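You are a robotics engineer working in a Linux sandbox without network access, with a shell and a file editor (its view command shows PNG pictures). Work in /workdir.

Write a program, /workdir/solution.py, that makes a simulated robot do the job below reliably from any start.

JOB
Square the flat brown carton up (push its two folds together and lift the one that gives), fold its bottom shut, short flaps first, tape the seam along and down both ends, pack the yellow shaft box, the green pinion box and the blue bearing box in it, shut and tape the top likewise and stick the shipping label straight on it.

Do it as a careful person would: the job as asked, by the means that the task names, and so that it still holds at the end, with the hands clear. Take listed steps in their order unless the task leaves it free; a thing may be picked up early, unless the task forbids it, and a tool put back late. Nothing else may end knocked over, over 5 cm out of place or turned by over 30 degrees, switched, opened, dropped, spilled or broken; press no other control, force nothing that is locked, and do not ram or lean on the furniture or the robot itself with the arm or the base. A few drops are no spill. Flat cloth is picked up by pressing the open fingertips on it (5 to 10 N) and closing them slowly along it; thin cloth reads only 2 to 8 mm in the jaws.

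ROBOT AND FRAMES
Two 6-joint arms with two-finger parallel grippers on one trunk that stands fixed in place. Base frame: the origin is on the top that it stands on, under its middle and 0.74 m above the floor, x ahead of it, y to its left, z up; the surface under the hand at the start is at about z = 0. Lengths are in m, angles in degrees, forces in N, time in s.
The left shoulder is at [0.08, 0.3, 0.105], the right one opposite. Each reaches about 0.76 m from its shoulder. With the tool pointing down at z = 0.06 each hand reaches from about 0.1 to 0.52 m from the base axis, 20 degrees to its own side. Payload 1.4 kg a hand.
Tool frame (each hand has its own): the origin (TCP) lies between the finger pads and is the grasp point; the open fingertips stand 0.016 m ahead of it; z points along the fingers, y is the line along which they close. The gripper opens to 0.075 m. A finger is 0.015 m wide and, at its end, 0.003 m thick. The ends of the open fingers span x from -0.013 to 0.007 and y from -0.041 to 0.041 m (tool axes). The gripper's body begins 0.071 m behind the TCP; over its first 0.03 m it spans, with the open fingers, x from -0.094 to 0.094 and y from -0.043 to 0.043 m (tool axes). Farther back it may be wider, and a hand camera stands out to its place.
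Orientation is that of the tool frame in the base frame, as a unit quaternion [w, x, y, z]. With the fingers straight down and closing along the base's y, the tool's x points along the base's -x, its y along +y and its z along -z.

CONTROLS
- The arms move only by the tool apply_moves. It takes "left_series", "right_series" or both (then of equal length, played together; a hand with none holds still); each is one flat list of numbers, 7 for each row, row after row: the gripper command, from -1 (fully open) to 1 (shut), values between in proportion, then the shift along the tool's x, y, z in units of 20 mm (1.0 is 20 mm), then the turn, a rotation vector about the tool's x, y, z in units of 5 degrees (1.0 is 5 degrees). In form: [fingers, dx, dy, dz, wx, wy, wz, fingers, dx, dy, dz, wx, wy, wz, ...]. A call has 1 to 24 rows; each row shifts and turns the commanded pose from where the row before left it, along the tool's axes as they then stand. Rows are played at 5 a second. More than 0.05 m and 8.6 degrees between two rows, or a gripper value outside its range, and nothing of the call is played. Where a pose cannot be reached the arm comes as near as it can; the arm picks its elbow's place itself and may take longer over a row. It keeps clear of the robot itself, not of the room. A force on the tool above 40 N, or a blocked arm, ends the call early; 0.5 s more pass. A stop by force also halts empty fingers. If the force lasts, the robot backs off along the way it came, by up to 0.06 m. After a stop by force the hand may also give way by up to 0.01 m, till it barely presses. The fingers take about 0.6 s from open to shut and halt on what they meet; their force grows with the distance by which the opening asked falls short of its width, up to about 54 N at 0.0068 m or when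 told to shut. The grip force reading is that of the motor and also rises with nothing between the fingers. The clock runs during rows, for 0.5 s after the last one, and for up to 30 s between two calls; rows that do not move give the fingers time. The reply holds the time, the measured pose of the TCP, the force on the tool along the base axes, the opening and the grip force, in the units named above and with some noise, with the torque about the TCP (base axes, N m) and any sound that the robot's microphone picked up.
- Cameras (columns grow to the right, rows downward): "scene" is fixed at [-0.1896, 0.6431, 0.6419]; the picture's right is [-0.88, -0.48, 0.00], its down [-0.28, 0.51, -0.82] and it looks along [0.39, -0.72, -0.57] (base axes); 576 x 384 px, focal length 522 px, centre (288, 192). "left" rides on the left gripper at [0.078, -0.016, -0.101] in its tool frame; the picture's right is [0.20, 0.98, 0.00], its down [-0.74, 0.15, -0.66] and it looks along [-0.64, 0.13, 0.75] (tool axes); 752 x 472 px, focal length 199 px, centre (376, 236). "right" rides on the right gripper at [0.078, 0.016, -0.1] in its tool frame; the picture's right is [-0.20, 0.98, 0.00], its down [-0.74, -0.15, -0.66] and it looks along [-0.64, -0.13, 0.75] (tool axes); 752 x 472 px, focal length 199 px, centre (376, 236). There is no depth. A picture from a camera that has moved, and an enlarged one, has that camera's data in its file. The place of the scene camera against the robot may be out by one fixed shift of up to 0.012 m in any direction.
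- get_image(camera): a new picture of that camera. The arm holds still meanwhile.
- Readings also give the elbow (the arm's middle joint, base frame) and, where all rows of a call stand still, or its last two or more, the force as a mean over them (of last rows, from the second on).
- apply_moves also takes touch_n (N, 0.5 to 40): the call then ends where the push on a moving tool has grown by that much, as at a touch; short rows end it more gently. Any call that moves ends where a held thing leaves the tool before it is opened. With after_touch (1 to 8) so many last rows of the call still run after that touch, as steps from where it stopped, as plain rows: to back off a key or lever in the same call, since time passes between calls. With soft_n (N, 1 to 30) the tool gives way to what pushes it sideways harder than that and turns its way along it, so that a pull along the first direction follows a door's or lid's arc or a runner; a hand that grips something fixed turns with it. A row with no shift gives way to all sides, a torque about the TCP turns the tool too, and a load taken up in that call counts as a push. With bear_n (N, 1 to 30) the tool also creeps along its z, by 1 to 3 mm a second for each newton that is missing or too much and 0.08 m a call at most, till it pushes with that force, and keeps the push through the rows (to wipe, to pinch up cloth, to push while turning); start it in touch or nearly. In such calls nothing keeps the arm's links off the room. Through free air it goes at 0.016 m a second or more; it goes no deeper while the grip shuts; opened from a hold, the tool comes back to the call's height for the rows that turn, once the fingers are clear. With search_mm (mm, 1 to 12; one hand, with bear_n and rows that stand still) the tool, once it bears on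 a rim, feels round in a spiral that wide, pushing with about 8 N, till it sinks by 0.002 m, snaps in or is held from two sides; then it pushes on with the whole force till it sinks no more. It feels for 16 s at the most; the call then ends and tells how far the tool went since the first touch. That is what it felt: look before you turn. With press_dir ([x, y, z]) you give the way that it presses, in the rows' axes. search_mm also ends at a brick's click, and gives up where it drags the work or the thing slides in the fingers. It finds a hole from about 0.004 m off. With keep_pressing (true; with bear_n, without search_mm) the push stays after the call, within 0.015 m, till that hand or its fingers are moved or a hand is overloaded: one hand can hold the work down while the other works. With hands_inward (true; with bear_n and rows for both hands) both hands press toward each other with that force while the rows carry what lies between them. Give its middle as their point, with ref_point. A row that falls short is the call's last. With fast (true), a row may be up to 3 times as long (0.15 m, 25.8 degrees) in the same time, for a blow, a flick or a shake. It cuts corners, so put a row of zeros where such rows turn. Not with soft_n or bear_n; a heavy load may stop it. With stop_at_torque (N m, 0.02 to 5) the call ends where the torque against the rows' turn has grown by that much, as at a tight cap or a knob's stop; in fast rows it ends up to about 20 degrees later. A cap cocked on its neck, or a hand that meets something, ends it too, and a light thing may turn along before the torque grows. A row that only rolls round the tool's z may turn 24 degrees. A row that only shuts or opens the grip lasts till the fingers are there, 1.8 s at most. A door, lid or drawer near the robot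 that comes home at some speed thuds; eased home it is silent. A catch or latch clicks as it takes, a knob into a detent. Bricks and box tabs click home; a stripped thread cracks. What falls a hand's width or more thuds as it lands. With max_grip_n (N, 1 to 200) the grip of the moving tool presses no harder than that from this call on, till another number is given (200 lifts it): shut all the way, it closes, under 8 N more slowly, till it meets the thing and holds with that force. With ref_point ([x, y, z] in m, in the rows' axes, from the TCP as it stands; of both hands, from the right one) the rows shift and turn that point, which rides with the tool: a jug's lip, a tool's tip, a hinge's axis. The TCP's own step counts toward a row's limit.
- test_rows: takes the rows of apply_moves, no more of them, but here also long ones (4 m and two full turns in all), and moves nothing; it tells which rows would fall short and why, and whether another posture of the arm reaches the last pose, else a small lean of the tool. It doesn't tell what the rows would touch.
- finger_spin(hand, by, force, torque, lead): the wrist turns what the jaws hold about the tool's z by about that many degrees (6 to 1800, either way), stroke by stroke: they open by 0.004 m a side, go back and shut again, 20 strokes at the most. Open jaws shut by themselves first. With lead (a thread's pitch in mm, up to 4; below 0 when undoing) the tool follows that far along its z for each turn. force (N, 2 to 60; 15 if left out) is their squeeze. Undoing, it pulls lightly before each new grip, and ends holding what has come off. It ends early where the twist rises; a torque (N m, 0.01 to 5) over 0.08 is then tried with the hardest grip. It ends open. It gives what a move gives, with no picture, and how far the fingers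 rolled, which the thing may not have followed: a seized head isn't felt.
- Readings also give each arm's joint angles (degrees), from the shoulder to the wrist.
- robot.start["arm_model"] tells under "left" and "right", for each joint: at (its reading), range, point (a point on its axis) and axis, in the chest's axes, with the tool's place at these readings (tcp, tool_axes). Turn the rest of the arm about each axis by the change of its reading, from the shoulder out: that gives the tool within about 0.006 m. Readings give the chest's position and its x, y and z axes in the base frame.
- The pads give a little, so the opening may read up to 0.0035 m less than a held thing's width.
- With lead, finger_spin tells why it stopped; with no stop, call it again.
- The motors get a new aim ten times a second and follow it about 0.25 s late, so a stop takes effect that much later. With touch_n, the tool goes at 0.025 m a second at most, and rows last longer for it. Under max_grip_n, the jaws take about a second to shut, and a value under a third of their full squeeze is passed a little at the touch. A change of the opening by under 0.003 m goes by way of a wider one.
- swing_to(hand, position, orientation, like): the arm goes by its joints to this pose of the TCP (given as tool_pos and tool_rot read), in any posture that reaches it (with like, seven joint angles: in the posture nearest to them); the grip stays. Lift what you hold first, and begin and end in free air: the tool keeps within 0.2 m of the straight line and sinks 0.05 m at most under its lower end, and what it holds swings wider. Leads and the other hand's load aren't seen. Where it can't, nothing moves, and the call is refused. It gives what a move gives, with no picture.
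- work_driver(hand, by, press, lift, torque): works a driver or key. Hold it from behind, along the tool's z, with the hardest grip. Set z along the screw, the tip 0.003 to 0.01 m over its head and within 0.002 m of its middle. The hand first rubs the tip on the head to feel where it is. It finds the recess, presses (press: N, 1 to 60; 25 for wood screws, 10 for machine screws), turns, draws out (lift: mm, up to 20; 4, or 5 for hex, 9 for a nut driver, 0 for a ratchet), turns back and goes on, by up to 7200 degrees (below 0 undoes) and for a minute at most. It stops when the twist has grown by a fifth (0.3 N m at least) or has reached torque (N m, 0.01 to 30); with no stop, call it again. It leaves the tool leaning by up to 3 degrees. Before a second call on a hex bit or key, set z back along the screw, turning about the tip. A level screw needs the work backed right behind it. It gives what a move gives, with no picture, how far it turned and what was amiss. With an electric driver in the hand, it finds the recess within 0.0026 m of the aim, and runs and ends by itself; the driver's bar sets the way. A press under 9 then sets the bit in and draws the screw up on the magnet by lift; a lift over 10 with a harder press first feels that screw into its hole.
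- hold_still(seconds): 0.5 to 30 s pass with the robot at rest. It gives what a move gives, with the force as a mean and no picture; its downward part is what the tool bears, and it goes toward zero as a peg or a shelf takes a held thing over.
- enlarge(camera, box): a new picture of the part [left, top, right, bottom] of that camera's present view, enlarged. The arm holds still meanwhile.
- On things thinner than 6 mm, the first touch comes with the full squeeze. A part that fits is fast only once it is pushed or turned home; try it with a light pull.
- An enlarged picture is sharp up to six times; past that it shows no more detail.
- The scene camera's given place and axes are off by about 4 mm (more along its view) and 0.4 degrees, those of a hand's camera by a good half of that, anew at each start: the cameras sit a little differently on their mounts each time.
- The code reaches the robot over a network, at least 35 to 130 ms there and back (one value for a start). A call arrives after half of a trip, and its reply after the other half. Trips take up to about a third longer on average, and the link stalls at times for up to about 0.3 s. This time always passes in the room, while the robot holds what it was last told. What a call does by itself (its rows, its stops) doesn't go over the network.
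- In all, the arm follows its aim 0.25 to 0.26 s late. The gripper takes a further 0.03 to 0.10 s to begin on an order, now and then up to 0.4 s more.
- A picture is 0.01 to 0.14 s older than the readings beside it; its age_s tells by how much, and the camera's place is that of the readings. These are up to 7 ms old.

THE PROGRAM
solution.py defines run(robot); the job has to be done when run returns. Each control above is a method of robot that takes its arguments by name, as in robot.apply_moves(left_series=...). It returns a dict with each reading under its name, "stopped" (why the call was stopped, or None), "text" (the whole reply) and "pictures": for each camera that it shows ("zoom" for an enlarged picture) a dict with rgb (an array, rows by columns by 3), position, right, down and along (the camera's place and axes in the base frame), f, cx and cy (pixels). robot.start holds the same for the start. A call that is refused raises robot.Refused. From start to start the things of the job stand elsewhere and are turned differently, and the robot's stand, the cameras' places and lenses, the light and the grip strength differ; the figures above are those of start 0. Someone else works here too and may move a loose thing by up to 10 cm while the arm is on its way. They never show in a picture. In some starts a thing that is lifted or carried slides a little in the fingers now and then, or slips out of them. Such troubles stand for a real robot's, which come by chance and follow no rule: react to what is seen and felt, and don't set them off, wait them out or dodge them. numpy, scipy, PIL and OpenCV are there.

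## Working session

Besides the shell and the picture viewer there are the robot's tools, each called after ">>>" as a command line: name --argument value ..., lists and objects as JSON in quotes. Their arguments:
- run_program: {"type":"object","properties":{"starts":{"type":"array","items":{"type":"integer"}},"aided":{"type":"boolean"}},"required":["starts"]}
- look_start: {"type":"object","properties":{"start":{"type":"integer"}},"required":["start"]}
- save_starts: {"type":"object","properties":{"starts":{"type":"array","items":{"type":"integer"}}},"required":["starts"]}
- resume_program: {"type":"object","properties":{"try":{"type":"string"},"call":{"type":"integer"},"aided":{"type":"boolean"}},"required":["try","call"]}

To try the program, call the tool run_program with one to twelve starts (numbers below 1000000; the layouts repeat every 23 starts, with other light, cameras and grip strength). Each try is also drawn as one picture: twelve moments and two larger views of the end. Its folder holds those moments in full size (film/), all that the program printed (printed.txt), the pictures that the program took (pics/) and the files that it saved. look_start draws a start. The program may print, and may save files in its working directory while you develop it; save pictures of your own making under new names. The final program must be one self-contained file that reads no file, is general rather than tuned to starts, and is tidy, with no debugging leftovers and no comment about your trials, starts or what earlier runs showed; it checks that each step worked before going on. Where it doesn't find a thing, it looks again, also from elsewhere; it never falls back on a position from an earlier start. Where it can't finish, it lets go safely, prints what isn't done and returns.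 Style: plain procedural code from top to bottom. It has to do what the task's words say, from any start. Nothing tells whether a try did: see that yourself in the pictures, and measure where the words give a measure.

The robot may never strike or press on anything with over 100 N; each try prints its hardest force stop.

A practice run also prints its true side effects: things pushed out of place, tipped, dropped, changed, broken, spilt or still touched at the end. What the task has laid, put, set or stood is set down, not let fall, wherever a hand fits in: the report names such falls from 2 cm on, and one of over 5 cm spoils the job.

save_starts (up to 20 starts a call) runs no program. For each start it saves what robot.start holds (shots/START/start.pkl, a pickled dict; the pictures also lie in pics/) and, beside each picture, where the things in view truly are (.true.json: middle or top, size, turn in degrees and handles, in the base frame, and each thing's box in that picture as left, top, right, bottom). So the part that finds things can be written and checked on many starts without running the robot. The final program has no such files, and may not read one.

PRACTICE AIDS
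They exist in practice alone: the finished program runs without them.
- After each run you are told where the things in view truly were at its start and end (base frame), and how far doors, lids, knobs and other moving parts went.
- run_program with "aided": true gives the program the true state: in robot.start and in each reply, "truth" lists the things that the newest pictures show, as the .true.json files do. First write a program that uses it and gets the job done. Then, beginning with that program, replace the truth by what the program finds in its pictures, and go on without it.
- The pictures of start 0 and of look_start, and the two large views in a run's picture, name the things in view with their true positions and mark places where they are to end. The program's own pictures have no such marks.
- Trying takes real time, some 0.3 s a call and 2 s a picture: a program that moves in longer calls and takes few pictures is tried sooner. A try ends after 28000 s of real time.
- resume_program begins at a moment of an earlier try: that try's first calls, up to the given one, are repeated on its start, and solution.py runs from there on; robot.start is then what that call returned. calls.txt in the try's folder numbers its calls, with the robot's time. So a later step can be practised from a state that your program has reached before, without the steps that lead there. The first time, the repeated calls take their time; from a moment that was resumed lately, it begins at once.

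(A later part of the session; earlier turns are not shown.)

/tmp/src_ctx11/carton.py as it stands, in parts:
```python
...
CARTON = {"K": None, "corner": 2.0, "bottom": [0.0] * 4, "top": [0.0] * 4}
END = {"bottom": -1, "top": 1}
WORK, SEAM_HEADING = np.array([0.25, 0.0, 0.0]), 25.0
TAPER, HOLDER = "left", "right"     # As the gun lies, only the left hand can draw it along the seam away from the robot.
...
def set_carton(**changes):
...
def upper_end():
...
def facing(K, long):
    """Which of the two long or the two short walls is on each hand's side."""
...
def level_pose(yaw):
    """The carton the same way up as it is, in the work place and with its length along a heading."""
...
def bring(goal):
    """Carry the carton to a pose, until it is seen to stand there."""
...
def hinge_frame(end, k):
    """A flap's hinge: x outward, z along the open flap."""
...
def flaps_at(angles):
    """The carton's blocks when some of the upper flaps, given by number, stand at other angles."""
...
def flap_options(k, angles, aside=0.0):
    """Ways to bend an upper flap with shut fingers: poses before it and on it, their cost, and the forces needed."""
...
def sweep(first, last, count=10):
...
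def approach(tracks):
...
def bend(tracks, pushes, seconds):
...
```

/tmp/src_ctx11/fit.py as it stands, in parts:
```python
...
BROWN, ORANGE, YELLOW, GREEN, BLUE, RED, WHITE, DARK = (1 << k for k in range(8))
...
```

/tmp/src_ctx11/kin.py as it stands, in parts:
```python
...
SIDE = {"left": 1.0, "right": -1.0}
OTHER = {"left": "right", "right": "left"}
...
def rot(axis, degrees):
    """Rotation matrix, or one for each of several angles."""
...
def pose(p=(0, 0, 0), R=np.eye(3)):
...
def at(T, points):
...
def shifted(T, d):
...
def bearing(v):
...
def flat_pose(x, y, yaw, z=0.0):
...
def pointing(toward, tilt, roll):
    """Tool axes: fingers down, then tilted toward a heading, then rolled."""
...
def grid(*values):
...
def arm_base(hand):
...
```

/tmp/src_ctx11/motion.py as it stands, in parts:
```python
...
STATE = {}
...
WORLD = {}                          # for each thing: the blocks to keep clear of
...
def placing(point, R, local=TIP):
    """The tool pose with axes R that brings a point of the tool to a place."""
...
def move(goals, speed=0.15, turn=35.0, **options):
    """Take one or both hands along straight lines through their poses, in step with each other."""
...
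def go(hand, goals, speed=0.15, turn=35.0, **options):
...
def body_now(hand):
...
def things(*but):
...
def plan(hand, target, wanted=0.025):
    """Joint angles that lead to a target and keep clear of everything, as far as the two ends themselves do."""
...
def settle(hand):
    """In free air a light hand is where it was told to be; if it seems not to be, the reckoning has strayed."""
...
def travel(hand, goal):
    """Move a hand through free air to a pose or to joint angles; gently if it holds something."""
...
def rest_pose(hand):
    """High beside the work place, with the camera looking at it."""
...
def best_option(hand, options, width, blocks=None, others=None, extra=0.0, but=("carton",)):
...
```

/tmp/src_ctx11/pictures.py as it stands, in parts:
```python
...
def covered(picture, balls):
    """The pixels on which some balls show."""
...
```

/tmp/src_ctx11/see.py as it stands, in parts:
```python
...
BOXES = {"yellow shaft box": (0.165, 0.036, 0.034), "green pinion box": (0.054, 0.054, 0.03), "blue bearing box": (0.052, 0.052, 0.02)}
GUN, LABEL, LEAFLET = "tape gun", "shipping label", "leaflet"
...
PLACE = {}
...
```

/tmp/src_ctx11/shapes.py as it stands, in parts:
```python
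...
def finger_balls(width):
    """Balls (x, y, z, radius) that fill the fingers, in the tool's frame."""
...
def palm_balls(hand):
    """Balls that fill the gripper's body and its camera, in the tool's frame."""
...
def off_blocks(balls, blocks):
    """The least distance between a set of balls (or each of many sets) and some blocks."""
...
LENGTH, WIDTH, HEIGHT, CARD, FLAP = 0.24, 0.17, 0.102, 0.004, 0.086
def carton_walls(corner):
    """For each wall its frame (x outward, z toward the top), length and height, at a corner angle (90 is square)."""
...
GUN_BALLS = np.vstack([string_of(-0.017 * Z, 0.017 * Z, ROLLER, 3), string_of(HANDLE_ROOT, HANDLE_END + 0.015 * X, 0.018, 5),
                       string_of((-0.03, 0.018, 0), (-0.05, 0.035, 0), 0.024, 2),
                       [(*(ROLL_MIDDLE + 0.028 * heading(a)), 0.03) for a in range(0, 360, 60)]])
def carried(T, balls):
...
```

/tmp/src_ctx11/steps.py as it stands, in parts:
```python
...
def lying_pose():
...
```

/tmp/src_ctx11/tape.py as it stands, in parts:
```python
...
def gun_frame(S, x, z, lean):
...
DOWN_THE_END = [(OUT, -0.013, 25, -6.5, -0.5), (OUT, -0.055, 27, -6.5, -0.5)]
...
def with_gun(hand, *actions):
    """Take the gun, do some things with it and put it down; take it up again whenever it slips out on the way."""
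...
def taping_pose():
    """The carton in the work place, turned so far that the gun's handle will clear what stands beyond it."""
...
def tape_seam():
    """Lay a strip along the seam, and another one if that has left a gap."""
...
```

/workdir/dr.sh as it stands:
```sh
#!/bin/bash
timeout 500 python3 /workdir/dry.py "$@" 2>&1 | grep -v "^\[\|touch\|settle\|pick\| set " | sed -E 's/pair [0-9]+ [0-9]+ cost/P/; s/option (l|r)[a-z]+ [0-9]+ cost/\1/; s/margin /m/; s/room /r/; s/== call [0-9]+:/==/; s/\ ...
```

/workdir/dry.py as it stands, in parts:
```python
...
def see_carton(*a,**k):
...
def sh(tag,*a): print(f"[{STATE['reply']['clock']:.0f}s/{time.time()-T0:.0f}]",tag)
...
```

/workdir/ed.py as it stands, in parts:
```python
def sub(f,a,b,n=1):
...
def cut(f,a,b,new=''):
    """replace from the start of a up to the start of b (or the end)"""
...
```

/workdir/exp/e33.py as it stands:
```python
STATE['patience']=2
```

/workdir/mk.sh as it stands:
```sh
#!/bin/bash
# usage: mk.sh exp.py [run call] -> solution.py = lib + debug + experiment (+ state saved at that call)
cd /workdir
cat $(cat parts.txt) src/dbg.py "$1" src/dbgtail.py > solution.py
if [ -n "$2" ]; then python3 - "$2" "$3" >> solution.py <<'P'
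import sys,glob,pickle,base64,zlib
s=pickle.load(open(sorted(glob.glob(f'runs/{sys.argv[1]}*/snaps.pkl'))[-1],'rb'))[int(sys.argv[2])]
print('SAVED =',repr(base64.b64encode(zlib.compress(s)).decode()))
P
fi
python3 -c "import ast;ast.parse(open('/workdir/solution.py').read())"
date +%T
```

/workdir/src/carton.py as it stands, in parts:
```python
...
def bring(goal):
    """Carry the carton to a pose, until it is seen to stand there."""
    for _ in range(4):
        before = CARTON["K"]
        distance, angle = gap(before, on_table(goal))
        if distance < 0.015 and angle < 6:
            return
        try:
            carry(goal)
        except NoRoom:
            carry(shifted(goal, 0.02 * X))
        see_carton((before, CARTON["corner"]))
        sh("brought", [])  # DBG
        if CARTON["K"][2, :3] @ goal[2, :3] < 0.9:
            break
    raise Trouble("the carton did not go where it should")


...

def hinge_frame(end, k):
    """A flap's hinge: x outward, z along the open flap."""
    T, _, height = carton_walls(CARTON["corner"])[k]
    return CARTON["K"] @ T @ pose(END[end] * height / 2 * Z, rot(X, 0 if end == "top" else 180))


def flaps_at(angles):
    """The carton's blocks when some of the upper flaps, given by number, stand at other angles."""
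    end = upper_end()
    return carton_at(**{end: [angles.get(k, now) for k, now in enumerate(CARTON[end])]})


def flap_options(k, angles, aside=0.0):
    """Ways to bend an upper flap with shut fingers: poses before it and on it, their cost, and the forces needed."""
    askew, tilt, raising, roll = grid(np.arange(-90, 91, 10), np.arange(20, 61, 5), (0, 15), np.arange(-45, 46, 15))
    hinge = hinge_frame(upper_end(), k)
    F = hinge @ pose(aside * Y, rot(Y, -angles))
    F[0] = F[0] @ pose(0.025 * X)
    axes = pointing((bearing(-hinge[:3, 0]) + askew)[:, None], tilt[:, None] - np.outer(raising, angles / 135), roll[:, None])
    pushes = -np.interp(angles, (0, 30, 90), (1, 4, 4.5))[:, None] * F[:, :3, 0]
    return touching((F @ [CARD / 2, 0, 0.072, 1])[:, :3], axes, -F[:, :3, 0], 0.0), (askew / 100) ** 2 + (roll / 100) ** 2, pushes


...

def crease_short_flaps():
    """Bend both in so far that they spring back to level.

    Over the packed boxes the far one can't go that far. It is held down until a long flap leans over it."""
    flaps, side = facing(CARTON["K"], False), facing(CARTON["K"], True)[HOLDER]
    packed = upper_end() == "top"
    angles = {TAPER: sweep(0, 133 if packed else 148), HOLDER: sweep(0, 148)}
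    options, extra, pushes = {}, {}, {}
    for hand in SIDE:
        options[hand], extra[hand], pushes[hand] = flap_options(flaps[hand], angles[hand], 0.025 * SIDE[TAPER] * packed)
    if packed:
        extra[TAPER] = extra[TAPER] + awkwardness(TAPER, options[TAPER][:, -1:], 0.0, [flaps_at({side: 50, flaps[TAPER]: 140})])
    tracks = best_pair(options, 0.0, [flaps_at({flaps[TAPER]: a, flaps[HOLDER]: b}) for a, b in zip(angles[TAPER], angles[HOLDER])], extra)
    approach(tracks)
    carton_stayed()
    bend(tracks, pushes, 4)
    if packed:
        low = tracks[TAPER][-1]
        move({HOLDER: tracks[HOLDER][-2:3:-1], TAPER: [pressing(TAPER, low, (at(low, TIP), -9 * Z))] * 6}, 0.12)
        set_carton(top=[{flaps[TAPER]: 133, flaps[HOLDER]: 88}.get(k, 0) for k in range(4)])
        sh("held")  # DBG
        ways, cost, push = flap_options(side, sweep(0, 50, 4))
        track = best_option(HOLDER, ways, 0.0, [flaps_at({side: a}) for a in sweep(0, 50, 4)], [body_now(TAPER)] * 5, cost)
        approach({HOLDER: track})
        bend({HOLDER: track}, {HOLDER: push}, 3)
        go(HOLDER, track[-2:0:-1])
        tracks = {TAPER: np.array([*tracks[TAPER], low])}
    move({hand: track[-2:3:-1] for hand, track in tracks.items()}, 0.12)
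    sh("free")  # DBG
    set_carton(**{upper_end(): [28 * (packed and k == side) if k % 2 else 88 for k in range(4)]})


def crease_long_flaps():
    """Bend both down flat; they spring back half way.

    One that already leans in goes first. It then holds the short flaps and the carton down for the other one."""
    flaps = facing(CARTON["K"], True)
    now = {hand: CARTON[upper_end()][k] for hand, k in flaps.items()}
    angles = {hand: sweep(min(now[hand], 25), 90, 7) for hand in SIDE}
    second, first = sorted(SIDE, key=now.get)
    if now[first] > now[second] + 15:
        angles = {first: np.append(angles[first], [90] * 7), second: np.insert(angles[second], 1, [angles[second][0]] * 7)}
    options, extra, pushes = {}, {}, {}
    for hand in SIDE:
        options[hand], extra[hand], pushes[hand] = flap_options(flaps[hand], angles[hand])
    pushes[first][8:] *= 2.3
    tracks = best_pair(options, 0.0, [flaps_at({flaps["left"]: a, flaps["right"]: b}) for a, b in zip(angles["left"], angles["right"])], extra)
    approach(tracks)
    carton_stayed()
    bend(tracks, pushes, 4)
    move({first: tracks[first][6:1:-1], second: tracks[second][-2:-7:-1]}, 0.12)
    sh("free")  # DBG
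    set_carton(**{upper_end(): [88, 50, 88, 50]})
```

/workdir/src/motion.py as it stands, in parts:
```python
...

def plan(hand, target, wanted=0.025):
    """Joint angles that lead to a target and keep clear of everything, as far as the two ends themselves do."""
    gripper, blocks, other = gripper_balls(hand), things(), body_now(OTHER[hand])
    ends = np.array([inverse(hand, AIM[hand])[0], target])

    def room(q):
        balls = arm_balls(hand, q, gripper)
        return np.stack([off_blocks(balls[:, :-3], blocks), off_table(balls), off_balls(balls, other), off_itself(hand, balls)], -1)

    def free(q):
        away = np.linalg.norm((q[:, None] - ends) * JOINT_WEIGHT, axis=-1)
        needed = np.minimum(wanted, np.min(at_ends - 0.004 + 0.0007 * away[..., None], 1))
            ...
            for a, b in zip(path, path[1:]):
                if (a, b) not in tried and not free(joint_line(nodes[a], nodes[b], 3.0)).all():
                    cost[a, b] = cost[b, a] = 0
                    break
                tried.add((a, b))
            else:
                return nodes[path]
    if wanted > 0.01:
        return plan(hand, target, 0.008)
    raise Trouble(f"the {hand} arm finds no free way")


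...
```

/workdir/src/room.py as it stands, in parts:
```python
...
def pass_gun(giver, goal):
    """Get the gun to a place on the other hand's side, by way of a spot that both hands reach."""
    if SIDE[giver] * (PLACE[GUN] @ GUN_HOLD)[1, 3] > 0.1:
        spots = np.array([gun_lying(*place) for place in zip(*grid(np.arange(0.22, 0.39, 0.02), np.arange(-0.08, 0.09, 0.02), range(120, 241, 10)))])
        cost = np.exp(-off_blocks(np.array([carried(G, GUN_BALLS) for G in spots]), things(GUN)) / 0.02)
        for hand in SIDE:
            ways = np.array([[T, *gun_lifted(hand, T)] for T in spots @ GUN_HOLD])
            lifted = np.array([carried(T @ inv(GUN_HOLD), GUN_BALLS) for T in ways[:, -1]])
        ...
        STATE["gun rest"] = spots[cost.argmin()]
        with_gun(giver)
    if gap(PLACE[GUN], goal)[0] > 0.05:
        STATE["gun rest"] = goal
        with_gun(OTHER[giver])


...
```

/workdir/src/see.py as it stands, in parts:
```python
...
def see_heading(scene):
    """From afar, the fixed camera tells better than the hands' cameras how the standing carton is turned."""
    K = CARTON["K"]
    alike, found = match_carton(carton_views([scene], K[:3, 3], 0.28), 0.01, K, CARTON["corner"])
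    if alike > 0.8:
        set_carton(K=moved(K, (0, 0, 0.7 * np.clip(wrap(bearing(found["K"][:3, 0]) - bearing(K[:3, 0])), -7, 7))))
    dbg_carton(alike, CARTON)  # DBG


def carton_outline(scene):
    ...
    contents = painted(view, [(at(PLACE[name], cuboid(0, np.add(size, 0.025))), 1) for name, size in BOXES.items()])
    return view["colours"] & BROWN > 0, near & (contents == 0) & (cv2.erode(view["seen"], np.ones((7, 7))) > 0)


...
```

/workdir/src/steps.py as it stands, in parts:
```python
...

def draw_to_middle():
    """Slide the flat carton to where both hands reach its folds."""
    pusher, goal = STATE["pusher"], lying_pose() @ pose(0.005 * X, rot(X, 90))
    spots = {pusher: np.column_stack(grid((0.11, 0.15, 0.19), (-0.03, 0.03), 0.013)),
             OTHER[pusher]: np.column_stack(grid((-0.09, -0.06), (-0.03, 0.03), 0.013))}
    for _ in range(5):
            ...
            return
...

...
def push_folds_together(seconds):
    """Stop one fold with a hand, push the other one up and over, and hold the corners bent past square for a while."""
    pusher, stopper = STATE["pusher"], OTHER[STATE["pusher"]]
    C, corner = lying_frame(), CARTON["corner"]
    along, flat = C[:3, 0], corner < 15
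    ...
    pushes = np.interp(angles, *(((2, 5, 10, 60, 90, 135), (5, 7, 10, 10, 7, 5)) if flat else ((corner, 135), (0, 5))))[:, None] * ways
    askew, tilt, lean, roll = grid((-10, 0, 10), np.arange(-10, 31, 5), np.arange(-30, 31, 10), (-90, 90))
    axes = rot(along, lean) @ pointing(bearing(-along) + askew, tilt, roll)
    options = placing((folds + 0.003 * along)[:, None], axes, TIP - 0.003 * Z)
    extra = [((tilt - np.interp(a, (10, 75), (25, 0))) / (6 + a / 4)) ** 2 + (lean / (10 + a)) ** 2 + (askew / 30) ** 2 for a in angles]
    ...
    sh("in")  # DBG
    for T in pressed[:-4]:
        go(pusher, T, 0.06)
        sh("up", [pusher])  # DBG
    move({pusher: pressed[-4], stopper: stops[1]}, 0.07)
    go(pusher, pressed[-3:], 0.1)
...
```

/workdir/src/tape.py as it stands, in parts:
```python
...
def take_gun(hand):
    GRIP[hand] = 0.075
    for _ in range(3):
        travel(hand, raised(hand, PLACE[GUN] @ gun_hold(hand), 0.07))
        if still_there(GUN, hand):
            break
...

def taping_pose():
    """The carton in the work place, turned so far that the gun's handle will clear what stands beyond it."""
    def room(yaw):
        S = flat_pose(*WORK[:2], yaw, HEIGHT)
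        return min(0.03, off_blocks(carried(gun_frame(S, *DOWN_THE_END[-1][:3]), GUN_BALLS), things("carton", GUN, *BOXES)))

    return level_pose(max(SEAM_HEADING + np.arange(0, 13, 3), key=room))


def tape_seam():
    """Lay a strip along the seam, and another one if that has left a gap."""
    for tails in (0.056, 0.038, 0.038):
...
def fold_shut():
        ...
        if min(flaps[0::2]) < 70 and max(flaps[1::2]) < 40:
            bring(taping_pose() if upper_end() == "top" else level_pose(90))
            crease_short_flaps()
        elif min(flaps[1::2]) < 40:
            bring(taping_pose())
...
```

```bash
cd /workdir; cat ed.py; cat > t.py <<'E'
from ed import *
sub('room','''        with_gun(giver)
''','''        with_gun(giver)
        travel(giver, rest_pose(giver))
''')
sub('motion','''def plan(hand, target, wanted=0.025):''','''def plan(hand, target, berth, wanted=0.025):''')
sub('motion','''things(), body_now(OTHER[hand])
''','''things(), body_now(OTHER[hand]) + (0, 0, 0, berth)
''')
sub('motion','''plan(hand, target, 0.008)''','''plan(hand, target, berth / 2, 0.008)''')
sub('motion','''    for _ in range(3):
        strayed = settle(hand) or strayed
        corners = plan(hand, target)''','''    for berth in (0.0, 0.02, 0.05):
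        strayed = settle(hand) or strayed
        corners = plan(hand, target, berth)''')
sub('steps','''def draw_to_middle():
    """Slide the flat carton to where both hands reach its folds."""
    pusher, goal = STATE["pusher"], lying_pose() @ pose(0.005 * X, rot(X, 90))
''','''def short_of_feeder():
    """How far back the flat carton has to lie, so that the hand at its far fold stays clear of the label's feeder."""
    hand, along = STATE["pusher"], lying_pose()[:3, 0]
    T = placing(at(lying_pose(), (LENGTH / 2 + WIDTH + 0.017) * X) + 0.007 * Z, pointing(bearing(-along), 25, 90 * SIDE[hand]))
    gripper = np.vstack([finger_balls(0), palm_balls(hand)])
    return max(np.arange(0, 0.11, 0.015), key=lambda back: min(0.025, off_blocks(carried(shifted(T, -back * along), gripper), WORLD[LABEL])))


def draw_to_middle():
    """Slide the flat carton to where both hands reach its folds."""
    pusher, goal = STATE["pusher"], lying_pose() @ pose((0.005 - short_of_feeder()) * X, rot(X, 90))
''')
sub('steps','''    """Stop one fold with a hand, push the other one up and over, and hold the corners bent past square for a while."""''',
'''    """Stop one fold with a hand, push the other one up and over, and hold the corners bent past square for a while.

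    A carton that lies short of the work place is slid there as it rises."""''')
sub('steps','''    askew, tilt, lean, roll = grid((-10, 0, 10)''','''    slides = np.outer(np.interp(angles, (32, 90), (0, flat * short_of_feeder())), along)
    askew, tilt, lean, roll = grid((-10, 0, 10)''')
sub('steps','''placing((folds + 0.003 * along)''','''placing((folds + slides + 0.003 * along)''')
sub('steps','''    for T in pressed[:-4]:
        go(pusher, T, 0.06)
        sh("up", [pusher])  # DBG
    move({pusher: pressed[-4], stopper: stops[1]}, 0.07)''','''    for T, slide in zip(pressed[:-4], slides):
        move({pusher: T, stopper: shifted(stops[0], slide)}, 0.06)
        sh("up", [pusher])  # DBG
    move({pusher: pressed[-4], stopper: shifted(stops[1], slides[-1])}, 0.07)''')
cut('tape','def taping_pose():','def tape_seam():','''def taping_pose():
    """The carton in the work place, swung round the holding arm so far that the gun's handle will clear what stands beyond it."""
    def room(swing):
        S = swing @ flat_pose(*WORK[:2], SEAM_HEADING, HEIGHT)
        return min(0.03, off_blocks(carried(gun_frame(S, *DOWN_THE_END[-1][:3]), GUN_BALLS), things("carton", GUN, *BOXES)))

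    swings = pose(arm_base(HOLDER), rot(Z, range(8))) @ pose(-arm_base(HOLDER))
    return max(swings, key=room) @ level_pose(SEAM_HEADING)


''')
sub('tape','''            bring(taping_pose() if upper_end() == "top" else level_pose(90))
            crease_short_flaps()
''','''            if bring(taping_pose() if upper_end() == "top" else level_pose(90)) or STATE.get("creased") == upper_end():
                spread_long_flaps()
            STATE["creased"] = upper_end()
            crease_short_flaps()
''')
sub('carton','''    """Carry the carton to a pose, until it is seen to stand there."""
    for _ in range(4):''','''    """Carry the carton to a pose, until it is seen to stand there. Returns how many goes that took."""
    for goes in range(4):''')
sub('carton','''angle < 6:
            return
''','''angle < 6:
            return goes
''')
cut('carton','def hinge_frame(end, k):','def flaps_at','''def hinge_frame(k):
    """An upper flap's hinge: x outward, z along the open flap."""
    end, (T, _, height) = upper_end(), carton_walls(CARTON["corner"])[k]
    return CARTON["K"] @ T @ pose(END[end] * height / 2 * Z, rot(X, 0 if end == "top" else 180))


''')
sub('carton','''def flap_options(k, angles, aside=0.0):
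    """Ways to bend an upper flap with''','''def flap_options(hinge, angles):
    """Ways to bend a flap with''')
sub('carton','''    hinge = hinge_frame(upper_end(), k)
    F = hinge @ pose(aside * Y, rot(Y, -angles))''','''    F = hinge @ pose(R=rot(Y, -angles))''')
sub('carton','''flap_options(flaps[hand], angles[hand], 0.025 * SIDE[TAPER] * packed)''','''flap_options(hinge_frame(flaps[hand]) @ pose(0.025 * packed * Y), angles[hand])''')
sub('carton','''flap_options(flaps[hand], angles[hand])''','''flap_options(hinge_frame(flaps[hand]), angles[hand])''')
sub('carton','''        ways, cost, push = flap_options(side, sweep(0, 50, 4))
        track = best_option(HOLDER, ways, 0.0, [flaps_at({side: a}) for a in sweep(0, 50, 4)], [body_now(TAPER)] * 5, cost)
        approach({HOLDER: track})
        bend({HOLDER: track}, {HOLDER: push}, 3)
        go(HOLDER, track[-2:0:-1])
''','''        push_flap(HOLDER, side, 50, 3)
''')
sub('carton','''def crease_short_flaps():''','''def push_flap(hand, k, angle, seconds):
    """Bend one open flap inward, or outward if the angle is below 0, and let it spring back."""
    angles = sweep(0, angle, 4)
    ways, cost, push = flap_options(hinge_frame(k) @ pose(R=rot(Z, 180 * (angle < 0))), np.abs(angles))
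    track = best_option(hand, ways, 0.0, [flaps_at({k: a}) for a in angles], [body_now(OTHER[hand])] * 5, cost)
    approach({hand: track})
    bend({hand: track}, {hand: push}, seconds)
    go(hand, track[-2:0:-1])


def spread_long_flaps():
    """One that handling has bent in by a few degrees is in the way of the short flaps."""
    for hand, k in facing(CARTON["K"], True).items():
        push_flap(OTHER[hand], k, -20, 0.5)
        travel(OTHER[hand], rest_pose(OTHER[hand]))
    see_carton()
    sh("spread", [])  # DBG


def crease_short_flaps():''')
sub('see','''    return view["colours"] & BROWN > 0, near & (contents == 0) & (cv2.erode(view["seen"], np.ones((7, 7))) > 0)''',
'''    arms = np.vstack([body_now(hand) for hand in SIDE])
    arms[:, 3] += 0.11 * arms[:, 2]         # Close to the camera, their outline is less sure.
    return view["colours"] & BROWN > 0, near & (contents == 0) & ~covered(view, arms) & (cv2.erode(view["seen"], np.ones((7, 7))) > 0)''')
sub('see','''how the standing carton is turned."""''','''how the standing carton is turned.

    That takes a plain background."""''')
sub('see','''    if alike > 0.8:
        set_carton(K=moved''','''    if alike > 0.8 and LEAFLET not in PLACE:
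        set_carton(K=moved''')
E
python3 t.py; grep -n "hinge_frame" src/*.py | grep -v "^src/carton"; cat src/label.py; cat dry.py | head -70
```

```text
def sub(f,a,b,n=1):
    s=open(f).read(); assert a in s,(f,a); open(f,'w').write(s.replace(a,b) if n==0 else s.replace(a,b,n))
def cut(f,a,b,new=''):
    """replace from the start of a up to the start of b (or the end)"""
    s=open(f).read(); i=s.index(a); j=s.index(b,i+1) if b else len(s); open(f,'w').write(s[:i]+new+s[j:])


# ---------------------------------------------------------------- the label

PINCH = np.array([-0.037, -0.003, 0.0])


def labeller():
    return nearer_hand(PLACE[LABEL][:3, 3])


def label_frame():
    """Where the label is to lie: on the long flap that is farther from the feeder."""
    return seam_frame() @ pose(-0.045 * SIDE[labeller()] * Y)


def laying_way():
    """Poses of the label's pinched end: down on to the flap with the free end first, then back off it."""
    places = ((-0.029, 0.08), (-0.029, 0.055), (-0.034, 0.043), (-0.041, 0.028), (-0.045, 0.01), (-0.055, 0.015), (-0.085, 0.024))
    return label_frame() @ pose([(x, 0, z) for x, z in places], rot(Y, 27))


def take_label():
    """Pinch the end that stands out from the feeder. Returns the tool's pose against that end."""
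    hand = labeller()
    GRIP[hand] = 0.03
    search(LABEL, hand, PLACE[LABEL][:3, 3])
    askew, slope, side = grid(np.arange(-55, 56, 5), np.arange(15, 46, 6), (1, -1))
    holds = placing(np.zeros(3), frame(heading(askew), np.outer(side, Z)))
    pinches = PLACE[LABEL] @ pose(PINCH, rot(Y, slope)) @ holds
    extra = awkwardness(hand, laying_way()[::2] @ holds[:, None], 0.01, [carton_at()] * 4) + (askew / 90) ** 2 + (slope / 50) ** 4
    before, T = best_option(hand, np.stack([pinches @ pose(-0.035 * Z), pinches], 1), 0.03, extra=extra, but=[LABEL])
    held = holds[np.argmin(np.abs(pinches - T).sum((1, 2)))]
    k = np.argmin(np.abs(pinches - T).sum((1, 2))); print("   pinch", askew[k], slope[k], side[k], extra[k].round(2))  # DBG
    travel(hand, before)
    go(hand, T, 0.04)
    jaws(hand, 0.0, max_grip_n=200)
    out = -PLACE[LABEL][:3, 0]
    go(hand, [raised(hand, shifted(T, d * out), height) for d, height in ((0.02, 0.02), (0.03, 0.04), (0.04, 0.08))], 0.03)
    carrying(hand, carried(inv(held), np.vstack([string_of((0, y, 0), (0.08, y, -0.015), 0.012, 4) for y in (-0.028, 0.028)])))
    lab("lifted")  # DBG
    return held


def press_label(x, y):
    """Press the free hand's fingertips on a place of the label. Returns the way back."""
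    hand = OTHER[labeller()]
    toward, tilt = grid(np.arange(70, 111, 10), np.arange(10, 41, 5))
    options = label_frame() @ touching(np.array([x, y, 0]), pointing(-SIDE[hand] * toward, tilt, 0), -Z, 0.03)
    high, low = best_option(hand, np.stack([shifted(options, 0.03 * Z), options], 1), 0.03, [carton_at()] * 2, [body_now(OTHER[hand])] * 2)
    GRIP[hand] = 0.03
    travel(hand, high)
    go(hand, [low, pressing(hand, low, (at(low, TIP), -8 * Z))], 0.05)
    pause(1)
    lab("pressed")  # DBG
    return [low, high]


def check_label():
    """Make sure that the whole label lies on the top, square with the carton."""
    hand, S = OTHER[labeller()], seam_frame()
    picture = look(hand, at(S, (0, 0.06 * SIDE[hand], 0.2)), label_frame()[:3, 3])
    x, y = np.meshgrid(np.arange(-0.11, 0.11, 0.001), SIDE[hand] * np.arange(-0.07, 0.085, 0.001))
    top = sampled(picture, at(S, np.stack([x, y, 0 * x], -1)))
    paper = cv2.morphologyEx(np.uint8(top["colours"] & BROWN == 0) & top["seen"], cv2.MORPH_OPEN, np.ones((15, 15)))
    _, size, angle = cv2.minAreaRect(cv2.findNonZero(paper)) if paper.any() else (0, (0, 0), 0)
    print("   label seen", np.round(_), np.round(size), round(wrap(angle, 90), 1), paper.sum())  # DBG
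    if paper.sum() * 0.001 ** 2 < 0.7 * LABEL_SIZE[0] * LABEL_SIZE[1] or abs(wrap(angle, 90)) > 8:
        raise Trouble("the label does not lie straight on the carton")


def stick_label():
    """Lay its free end on a flap, lower the rest, and press it on with the other hand before letting go."""
    hand, presser = labeller(), OTHER[labeller()]
    try:
        if not len(LOAD[hand]):
            if hand != TAPER:
                bring(level_pose(70))
            STATE["label hold"] = take_label()
        way = laying_way() @ STATE["label hold"]
        travel(hand, way[0])
        carton_stayed()
        lab("above")  # DBG
        go(hand, way[1:5], 0.03)
    except Slipped:
        carrying(hand)
        raise
    carrying(hand)
    back = press_label(0.018, 0)
    jaws(hand, 0.01)
    go(hand, way[5:], 0.03)
    travel(hand, rest_pose(hand))
    go(presser, back, 0.05)
    for aside in (-0.02, 0.02):
        go(presser, press_label(-0.018, aside), 0.05)
    see_carton()
    lab("end")  # DBG
    check_label()
# kinematic dry run: python3 dry.py START [-q]
import sys,json,pickle,time,builtins
start=int(sys.argv[1]); quiet='-q' in sys.argv
exec(compile(open('/workdir/solution.py').read(),'solution.py','exec'))
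def print(*a):
    s=' '.join(map(str,a))
    if not quiet or (re.search(r'cost .*?(\d\d|[2-9])\.\d\d ',s)) or any(w in s for w in ('clipped','Error','Trouble','File','ot done','Could not')): builtins.print(s[:170] if "File" not in s else s)
RNG=np.random.default_rng(start)
class Fake:
    class Refused(Exception): pass
    def __init__(s):
        s.start=pickle.load(open(f'/workdir/shots/{start}/start.pkl','rb'))
        s.truth={}; s.start0=s.start
        for c in ('scene','left','right'):
            for t in json.load(open(f'/workdir/shots/{start}/pics/000_{c}.true.json'))['things']: s.truth[t['name']]=t
        if start==4: s.truth.update(pickle.load(open('/workdir/runs/058_start4/pics.pkl','rb'))[0]['truth'])
        s.start['truth']=list(s.truth.values()); s.r=dict(s.start); STATE['reply']=s.r; s.T={h:tool(h) for h in SIDE}; s.calls=0
        if 'SAVED' in globals():
            import zlib,base64; v=pickle.loads(zlib.decompress(base64.b64decode(SAVED))); s.T=dict(v.get('TOLD',v['AIM'])); s.start=s.reply(); s.w=0.022
    def reply(s):
        s.calls+=1
        for h in SIDE:
            x,y,z,w=Rotation.from_matrix(s.T[h][:3,:3]).as_quat(); s.r[h+'_tool_pos']=s.T[h][:3,3].copy(); s.r[h+'_tool_rot']=[w,x,y,z]
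        s.r['text']=''; return dict(s.r)
    def apply_moves(s,fast=False,**k):
        for h in SIDE:
            if h+'_series' in k:
                rows=np.reshape(k[h+'_series'],(-1,7))
                for r in rows:
                    if np.linalg.norm(r[1:4])*0.02>0.05*(3 if fast else 1) or np.linalg.norm(r[4:])*5>8.6*(3 if fast else 1) or abs(r[0])>1: raise s.Refused(f'row {r}')
                    s.T[h]=s.T[h]@pose(r[1:4]*0.02,turned_by(np.radians(r[4:]*5)))
                s.r[h+'_width']=(1-r[0])*0.0375
                if r[0]>0.99:
                    near=[n for n in BOXES if n in PLACE and np.linalg.norm(PLACE[n][:3,3]-AIM[h][:3,3])<(0.06 if "yellow" in n else 0.02)]
                    if near: s.w=BOXES[near[0]][1]
                    elif GUN in PLACE and gap(PLACE[GUN]@GUN_HOLD,AIM[h])[0]<0.03: s.w=0.022
                    elif not len(LOAD[h]): continue
                    s.r[h+'_width']=s.w
        s.r['clock']+=len(rows)*0.2+0.6; return s.reply()
    def test_rows(s,**k): return {'text':''}
    def hold_still(s,seconds): s.r['clock']+=seconds; return s.reply()
    def get_image(s,camera): return {'pictures':{camera:s.start['pictures'][camera]}}
    def enlarge(s,camera,box): return {'pictures':{'zoom':s.start['pictures'][camera]}}
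def take(camera,box=None):
    p=dict(f.start0['pictures'][camera],camera=camera); p['pose']=given_pose(p); return p
def solve_errors(p): pass
def learn_tints(p): pass
def lab(t): pass
def see_carton(*a,**k):
    overview()
    if '-n' in sys.argv and sys._getframe(1).f_code.co_name in ('bring','draw_to_middle'): set_carton(K=moved(CARTON['K'],RNG.normal(size=3)*(0.008,0.008,3)))
    if CARTON['corner']==85:
        c=89 if STATE.get('again') else 79; STATE['again']=1; set_carton(K=sheared(c),corner=c)
def find_flat_carton(p):
    c=true_carton(); set_carton(K=c['K'],corner=c['corner'])
def table_edge(p,n): return flat_pose(0.644 if n>0.3 else 0.315 if start==4 else 0.37,0,0)
def see_leaflet(*a): pass
def find_leaflet(p,m):
    if start in (0,2,12): T=true_pose(LEAFLET); T[2,3]=0; put_leaflet(T)
def carton_stayed(): pass
def look_inside(): look(STATE['packer'], at(floor_frame(), 0.36 * Z), floor_frame()[:3, 3])
_bl=is_taped
def sampled(p,pts): return {'rgb':np.zeros(pts.shape)}
def is_taped(t): _bl(t); return True
def check_label(): h=OTHER[labeller()]; look(h, at(seam_frame(), (0, 0.06*SIDE[h], 0.2)), label_frame()[:3,3])
def roller(): return np.array([STATE['step'][0]+0.005+0.02*(STATE['step'][1]>0.02),0,STATE['step'][1]+0.003])
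def spot_in(n,*a):
    if n not in PLACE: put(n,true_pose(n) if true_pose(n) is not None else flat_pose(0.3,-0.3,0,0.01))
    return True
def gunlog(s): STATE['step']=sTraceback (most recent call last):
  File "/workdir/t.py", line 2, in <module>
    sub('room','''        with_gun(giver)
    ~~~^^^^^^^^^^^^^^^^^^^^^^^^^^^^^^^^^^
    ''','''        with_gun(giver)
    ^^^^^^^^^^^^^^^^^^^^^^^^^^^^^^
            travel(giver, rest_pose(giver))
            ^^^^^^^^^^^^^^^^^^^^^^^^^^^^^^^
    ''')
    ^^^^
  File "/workdir/ed.py", line 2, in sub
    s=open(f).read(); assert a in s,(f,a); open(f,'w').write(s.replace(a,b) if n==0 else s.replace(a,b,n))
      ~~~~^^^
FileNotFoundError: [Errno 2] No such file or directory: 'room'
```

```bash
cd /workdir; cat > ed.py <<'E'
def path(f): return f if '.' in f else f'/workdir/src/{f}.py'
def sub(f,a,b,n=1):
    f=path(f); s=open(f).read(); assert a in s,(f,a); open(f,'w').write(s.replace(a,b) if n==0 else s.replace(a,b,n))
def cut(f,a,b,new=''):
    """replace from the start of a up to the start of b (or the end)"""
    f=path(f); s=open(f).read(); i=s.index(a); j=s.index(b,i+1) if b else len(s); open(f,'w').write(s[:i]+new+s[j:])
E
python3 t.py; python3 - <<'E'
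from ed import *
sub('dry.py',"near=[n for n in BOXES if n in PLACE and","near=[n for n in BOXES if n in PLACE and n not in STATE['packed'] and")
E
./mk.sh exp/e33.py; (./dr.sh 2 > /tmp/d2 & ./dr.sh 0 > /tmp/d0; wait); cat /tmp/d2; echo; cat /tmp/d0
```

```text
08:27:15
== calibrated|== find the things| P .14 .83 r0.370| hand over [.28 .08] 130 1.19|== make room| P -.02 .03 r0.086| track right [230 230 230 216 204 190 178 180 180 180 180 180] [.1 .1 .1 .1 .1 .2 .3 .3 .3 .2 .2 .1]| P .42 1.28 r0.255| track right [166 166 180 180 180 180] [.3 .3 .2 .2 .1 .1]|== square the carton up| P .78 .85 r0.248| P .65 .81 r0.248|== stand it bottom up| P .44 .57 r0.030|== flaps| P 1.20 .55 r0.169| P .18 .25 r0.034|== flaps|== fold the bottom shut| r 1.03 m40 r0.003| r .41 m31 r0.027|== tape laid| l .49 m24 r0.022| r .29 m13 r0.043| tape ..........................................................................................|== tape the bottom| P 1.13 .48 r0.181| P 1.18 1.03 r0.183|== stand it upright| l .58 m19 r0.044|== pack the boxes| P 1.90 1.89 r0.136| r .17 m33 r0.027| l .09 m35 r0.024| P 3.55 .34 r0.036| r .17 m32 r0.027|== flaps| P .23 .15 r0.035|== flaps|== fold the top shut| r 1.02 m52 r0.003| r .33 m28 r0.026|== tape laid| l .25 m19 r0.030| r .12 m21 r0.048| tape ..........................................................................................|== tape the top| P .76 .72 r0.168| r .13 m23 r0.067| r .98 m16 r0.024| pinch -30 33 -1 .74| l .06 m43 r0.027| l .05 m47 r0.027| l .06 m43 r0.027| l .35 m28 r0.061|== stick the label on| P .56 .43 r0.240| hand over [ .22 -.06] 170 .63| P .14 .83 r0.370|== put things back|Done.|== end|2 clock 928 calls 442 cpu 21|

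== calibrated|== find the things| P .14 .30 r0.367| hand over [.34 .04] 120 1.77|== make room| P -.02 .03 r0.068| track right [230 230 230 216 204 192 178 180 180 180 180 180] [.1 .1 .1 .2 .2 .3 .3 .3 .3 .2 .2 .1]| P .41 .86 r0.247| track right [166 166 180 180 180 180] [.3 .3 .2 .2 .1 .1]|== square the carton up| P .78 .85 r0.248| P .65 .72 r0.248|== stand it bottom up| P .44 .57 r0.030|== flaps| P 1.20 .55 r0.169| P .18 .25 r0.034|== flaps|== fold the bottom shut| r 1.03 m40 r0.003| r .41 m31 r0.027|== tape laid| l .49 m24 r0.022| r .29 m13 r0.044| tape ..........................................................................................|== tape the bottom| P 1.13 .48 r0.181| P 1.18 1.03 r0.183|== stand it upright| l .57 m19 r0.044|== pack the boxes| P 1.90 1.89 r0.136| r .17 m33 r0.027| l .09 m35 r0.024| P 3.55 .34 r0.036| r .17 m32 r0.027|== flaps| P .23 .15 r0.035|== flaps|== fold the top shut| r 1.02 m52 r0.003| r .33 m28 r0.026|== tape laid| l .26 m19 r0.030| r .12 m21 r0.048| tape ..........................................................................................|== tape the top| P .76 .72 r0.168| r .51 m12 r0.067| r 1.49 m9 r0.018| pinch -25 39 1 1.0| l .06 m43 r0.027| l .05 m47 r0.027| l .06 m43 r0.027| l .34 m28 r0.061|== stick the label on| P .56 .43 r0.240| hand over [ .22 -.06] 170 .63| P .14 .30 r0.367|== put things back|Done.|== end|0 clock 939 calls 445 cpu 23|
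```

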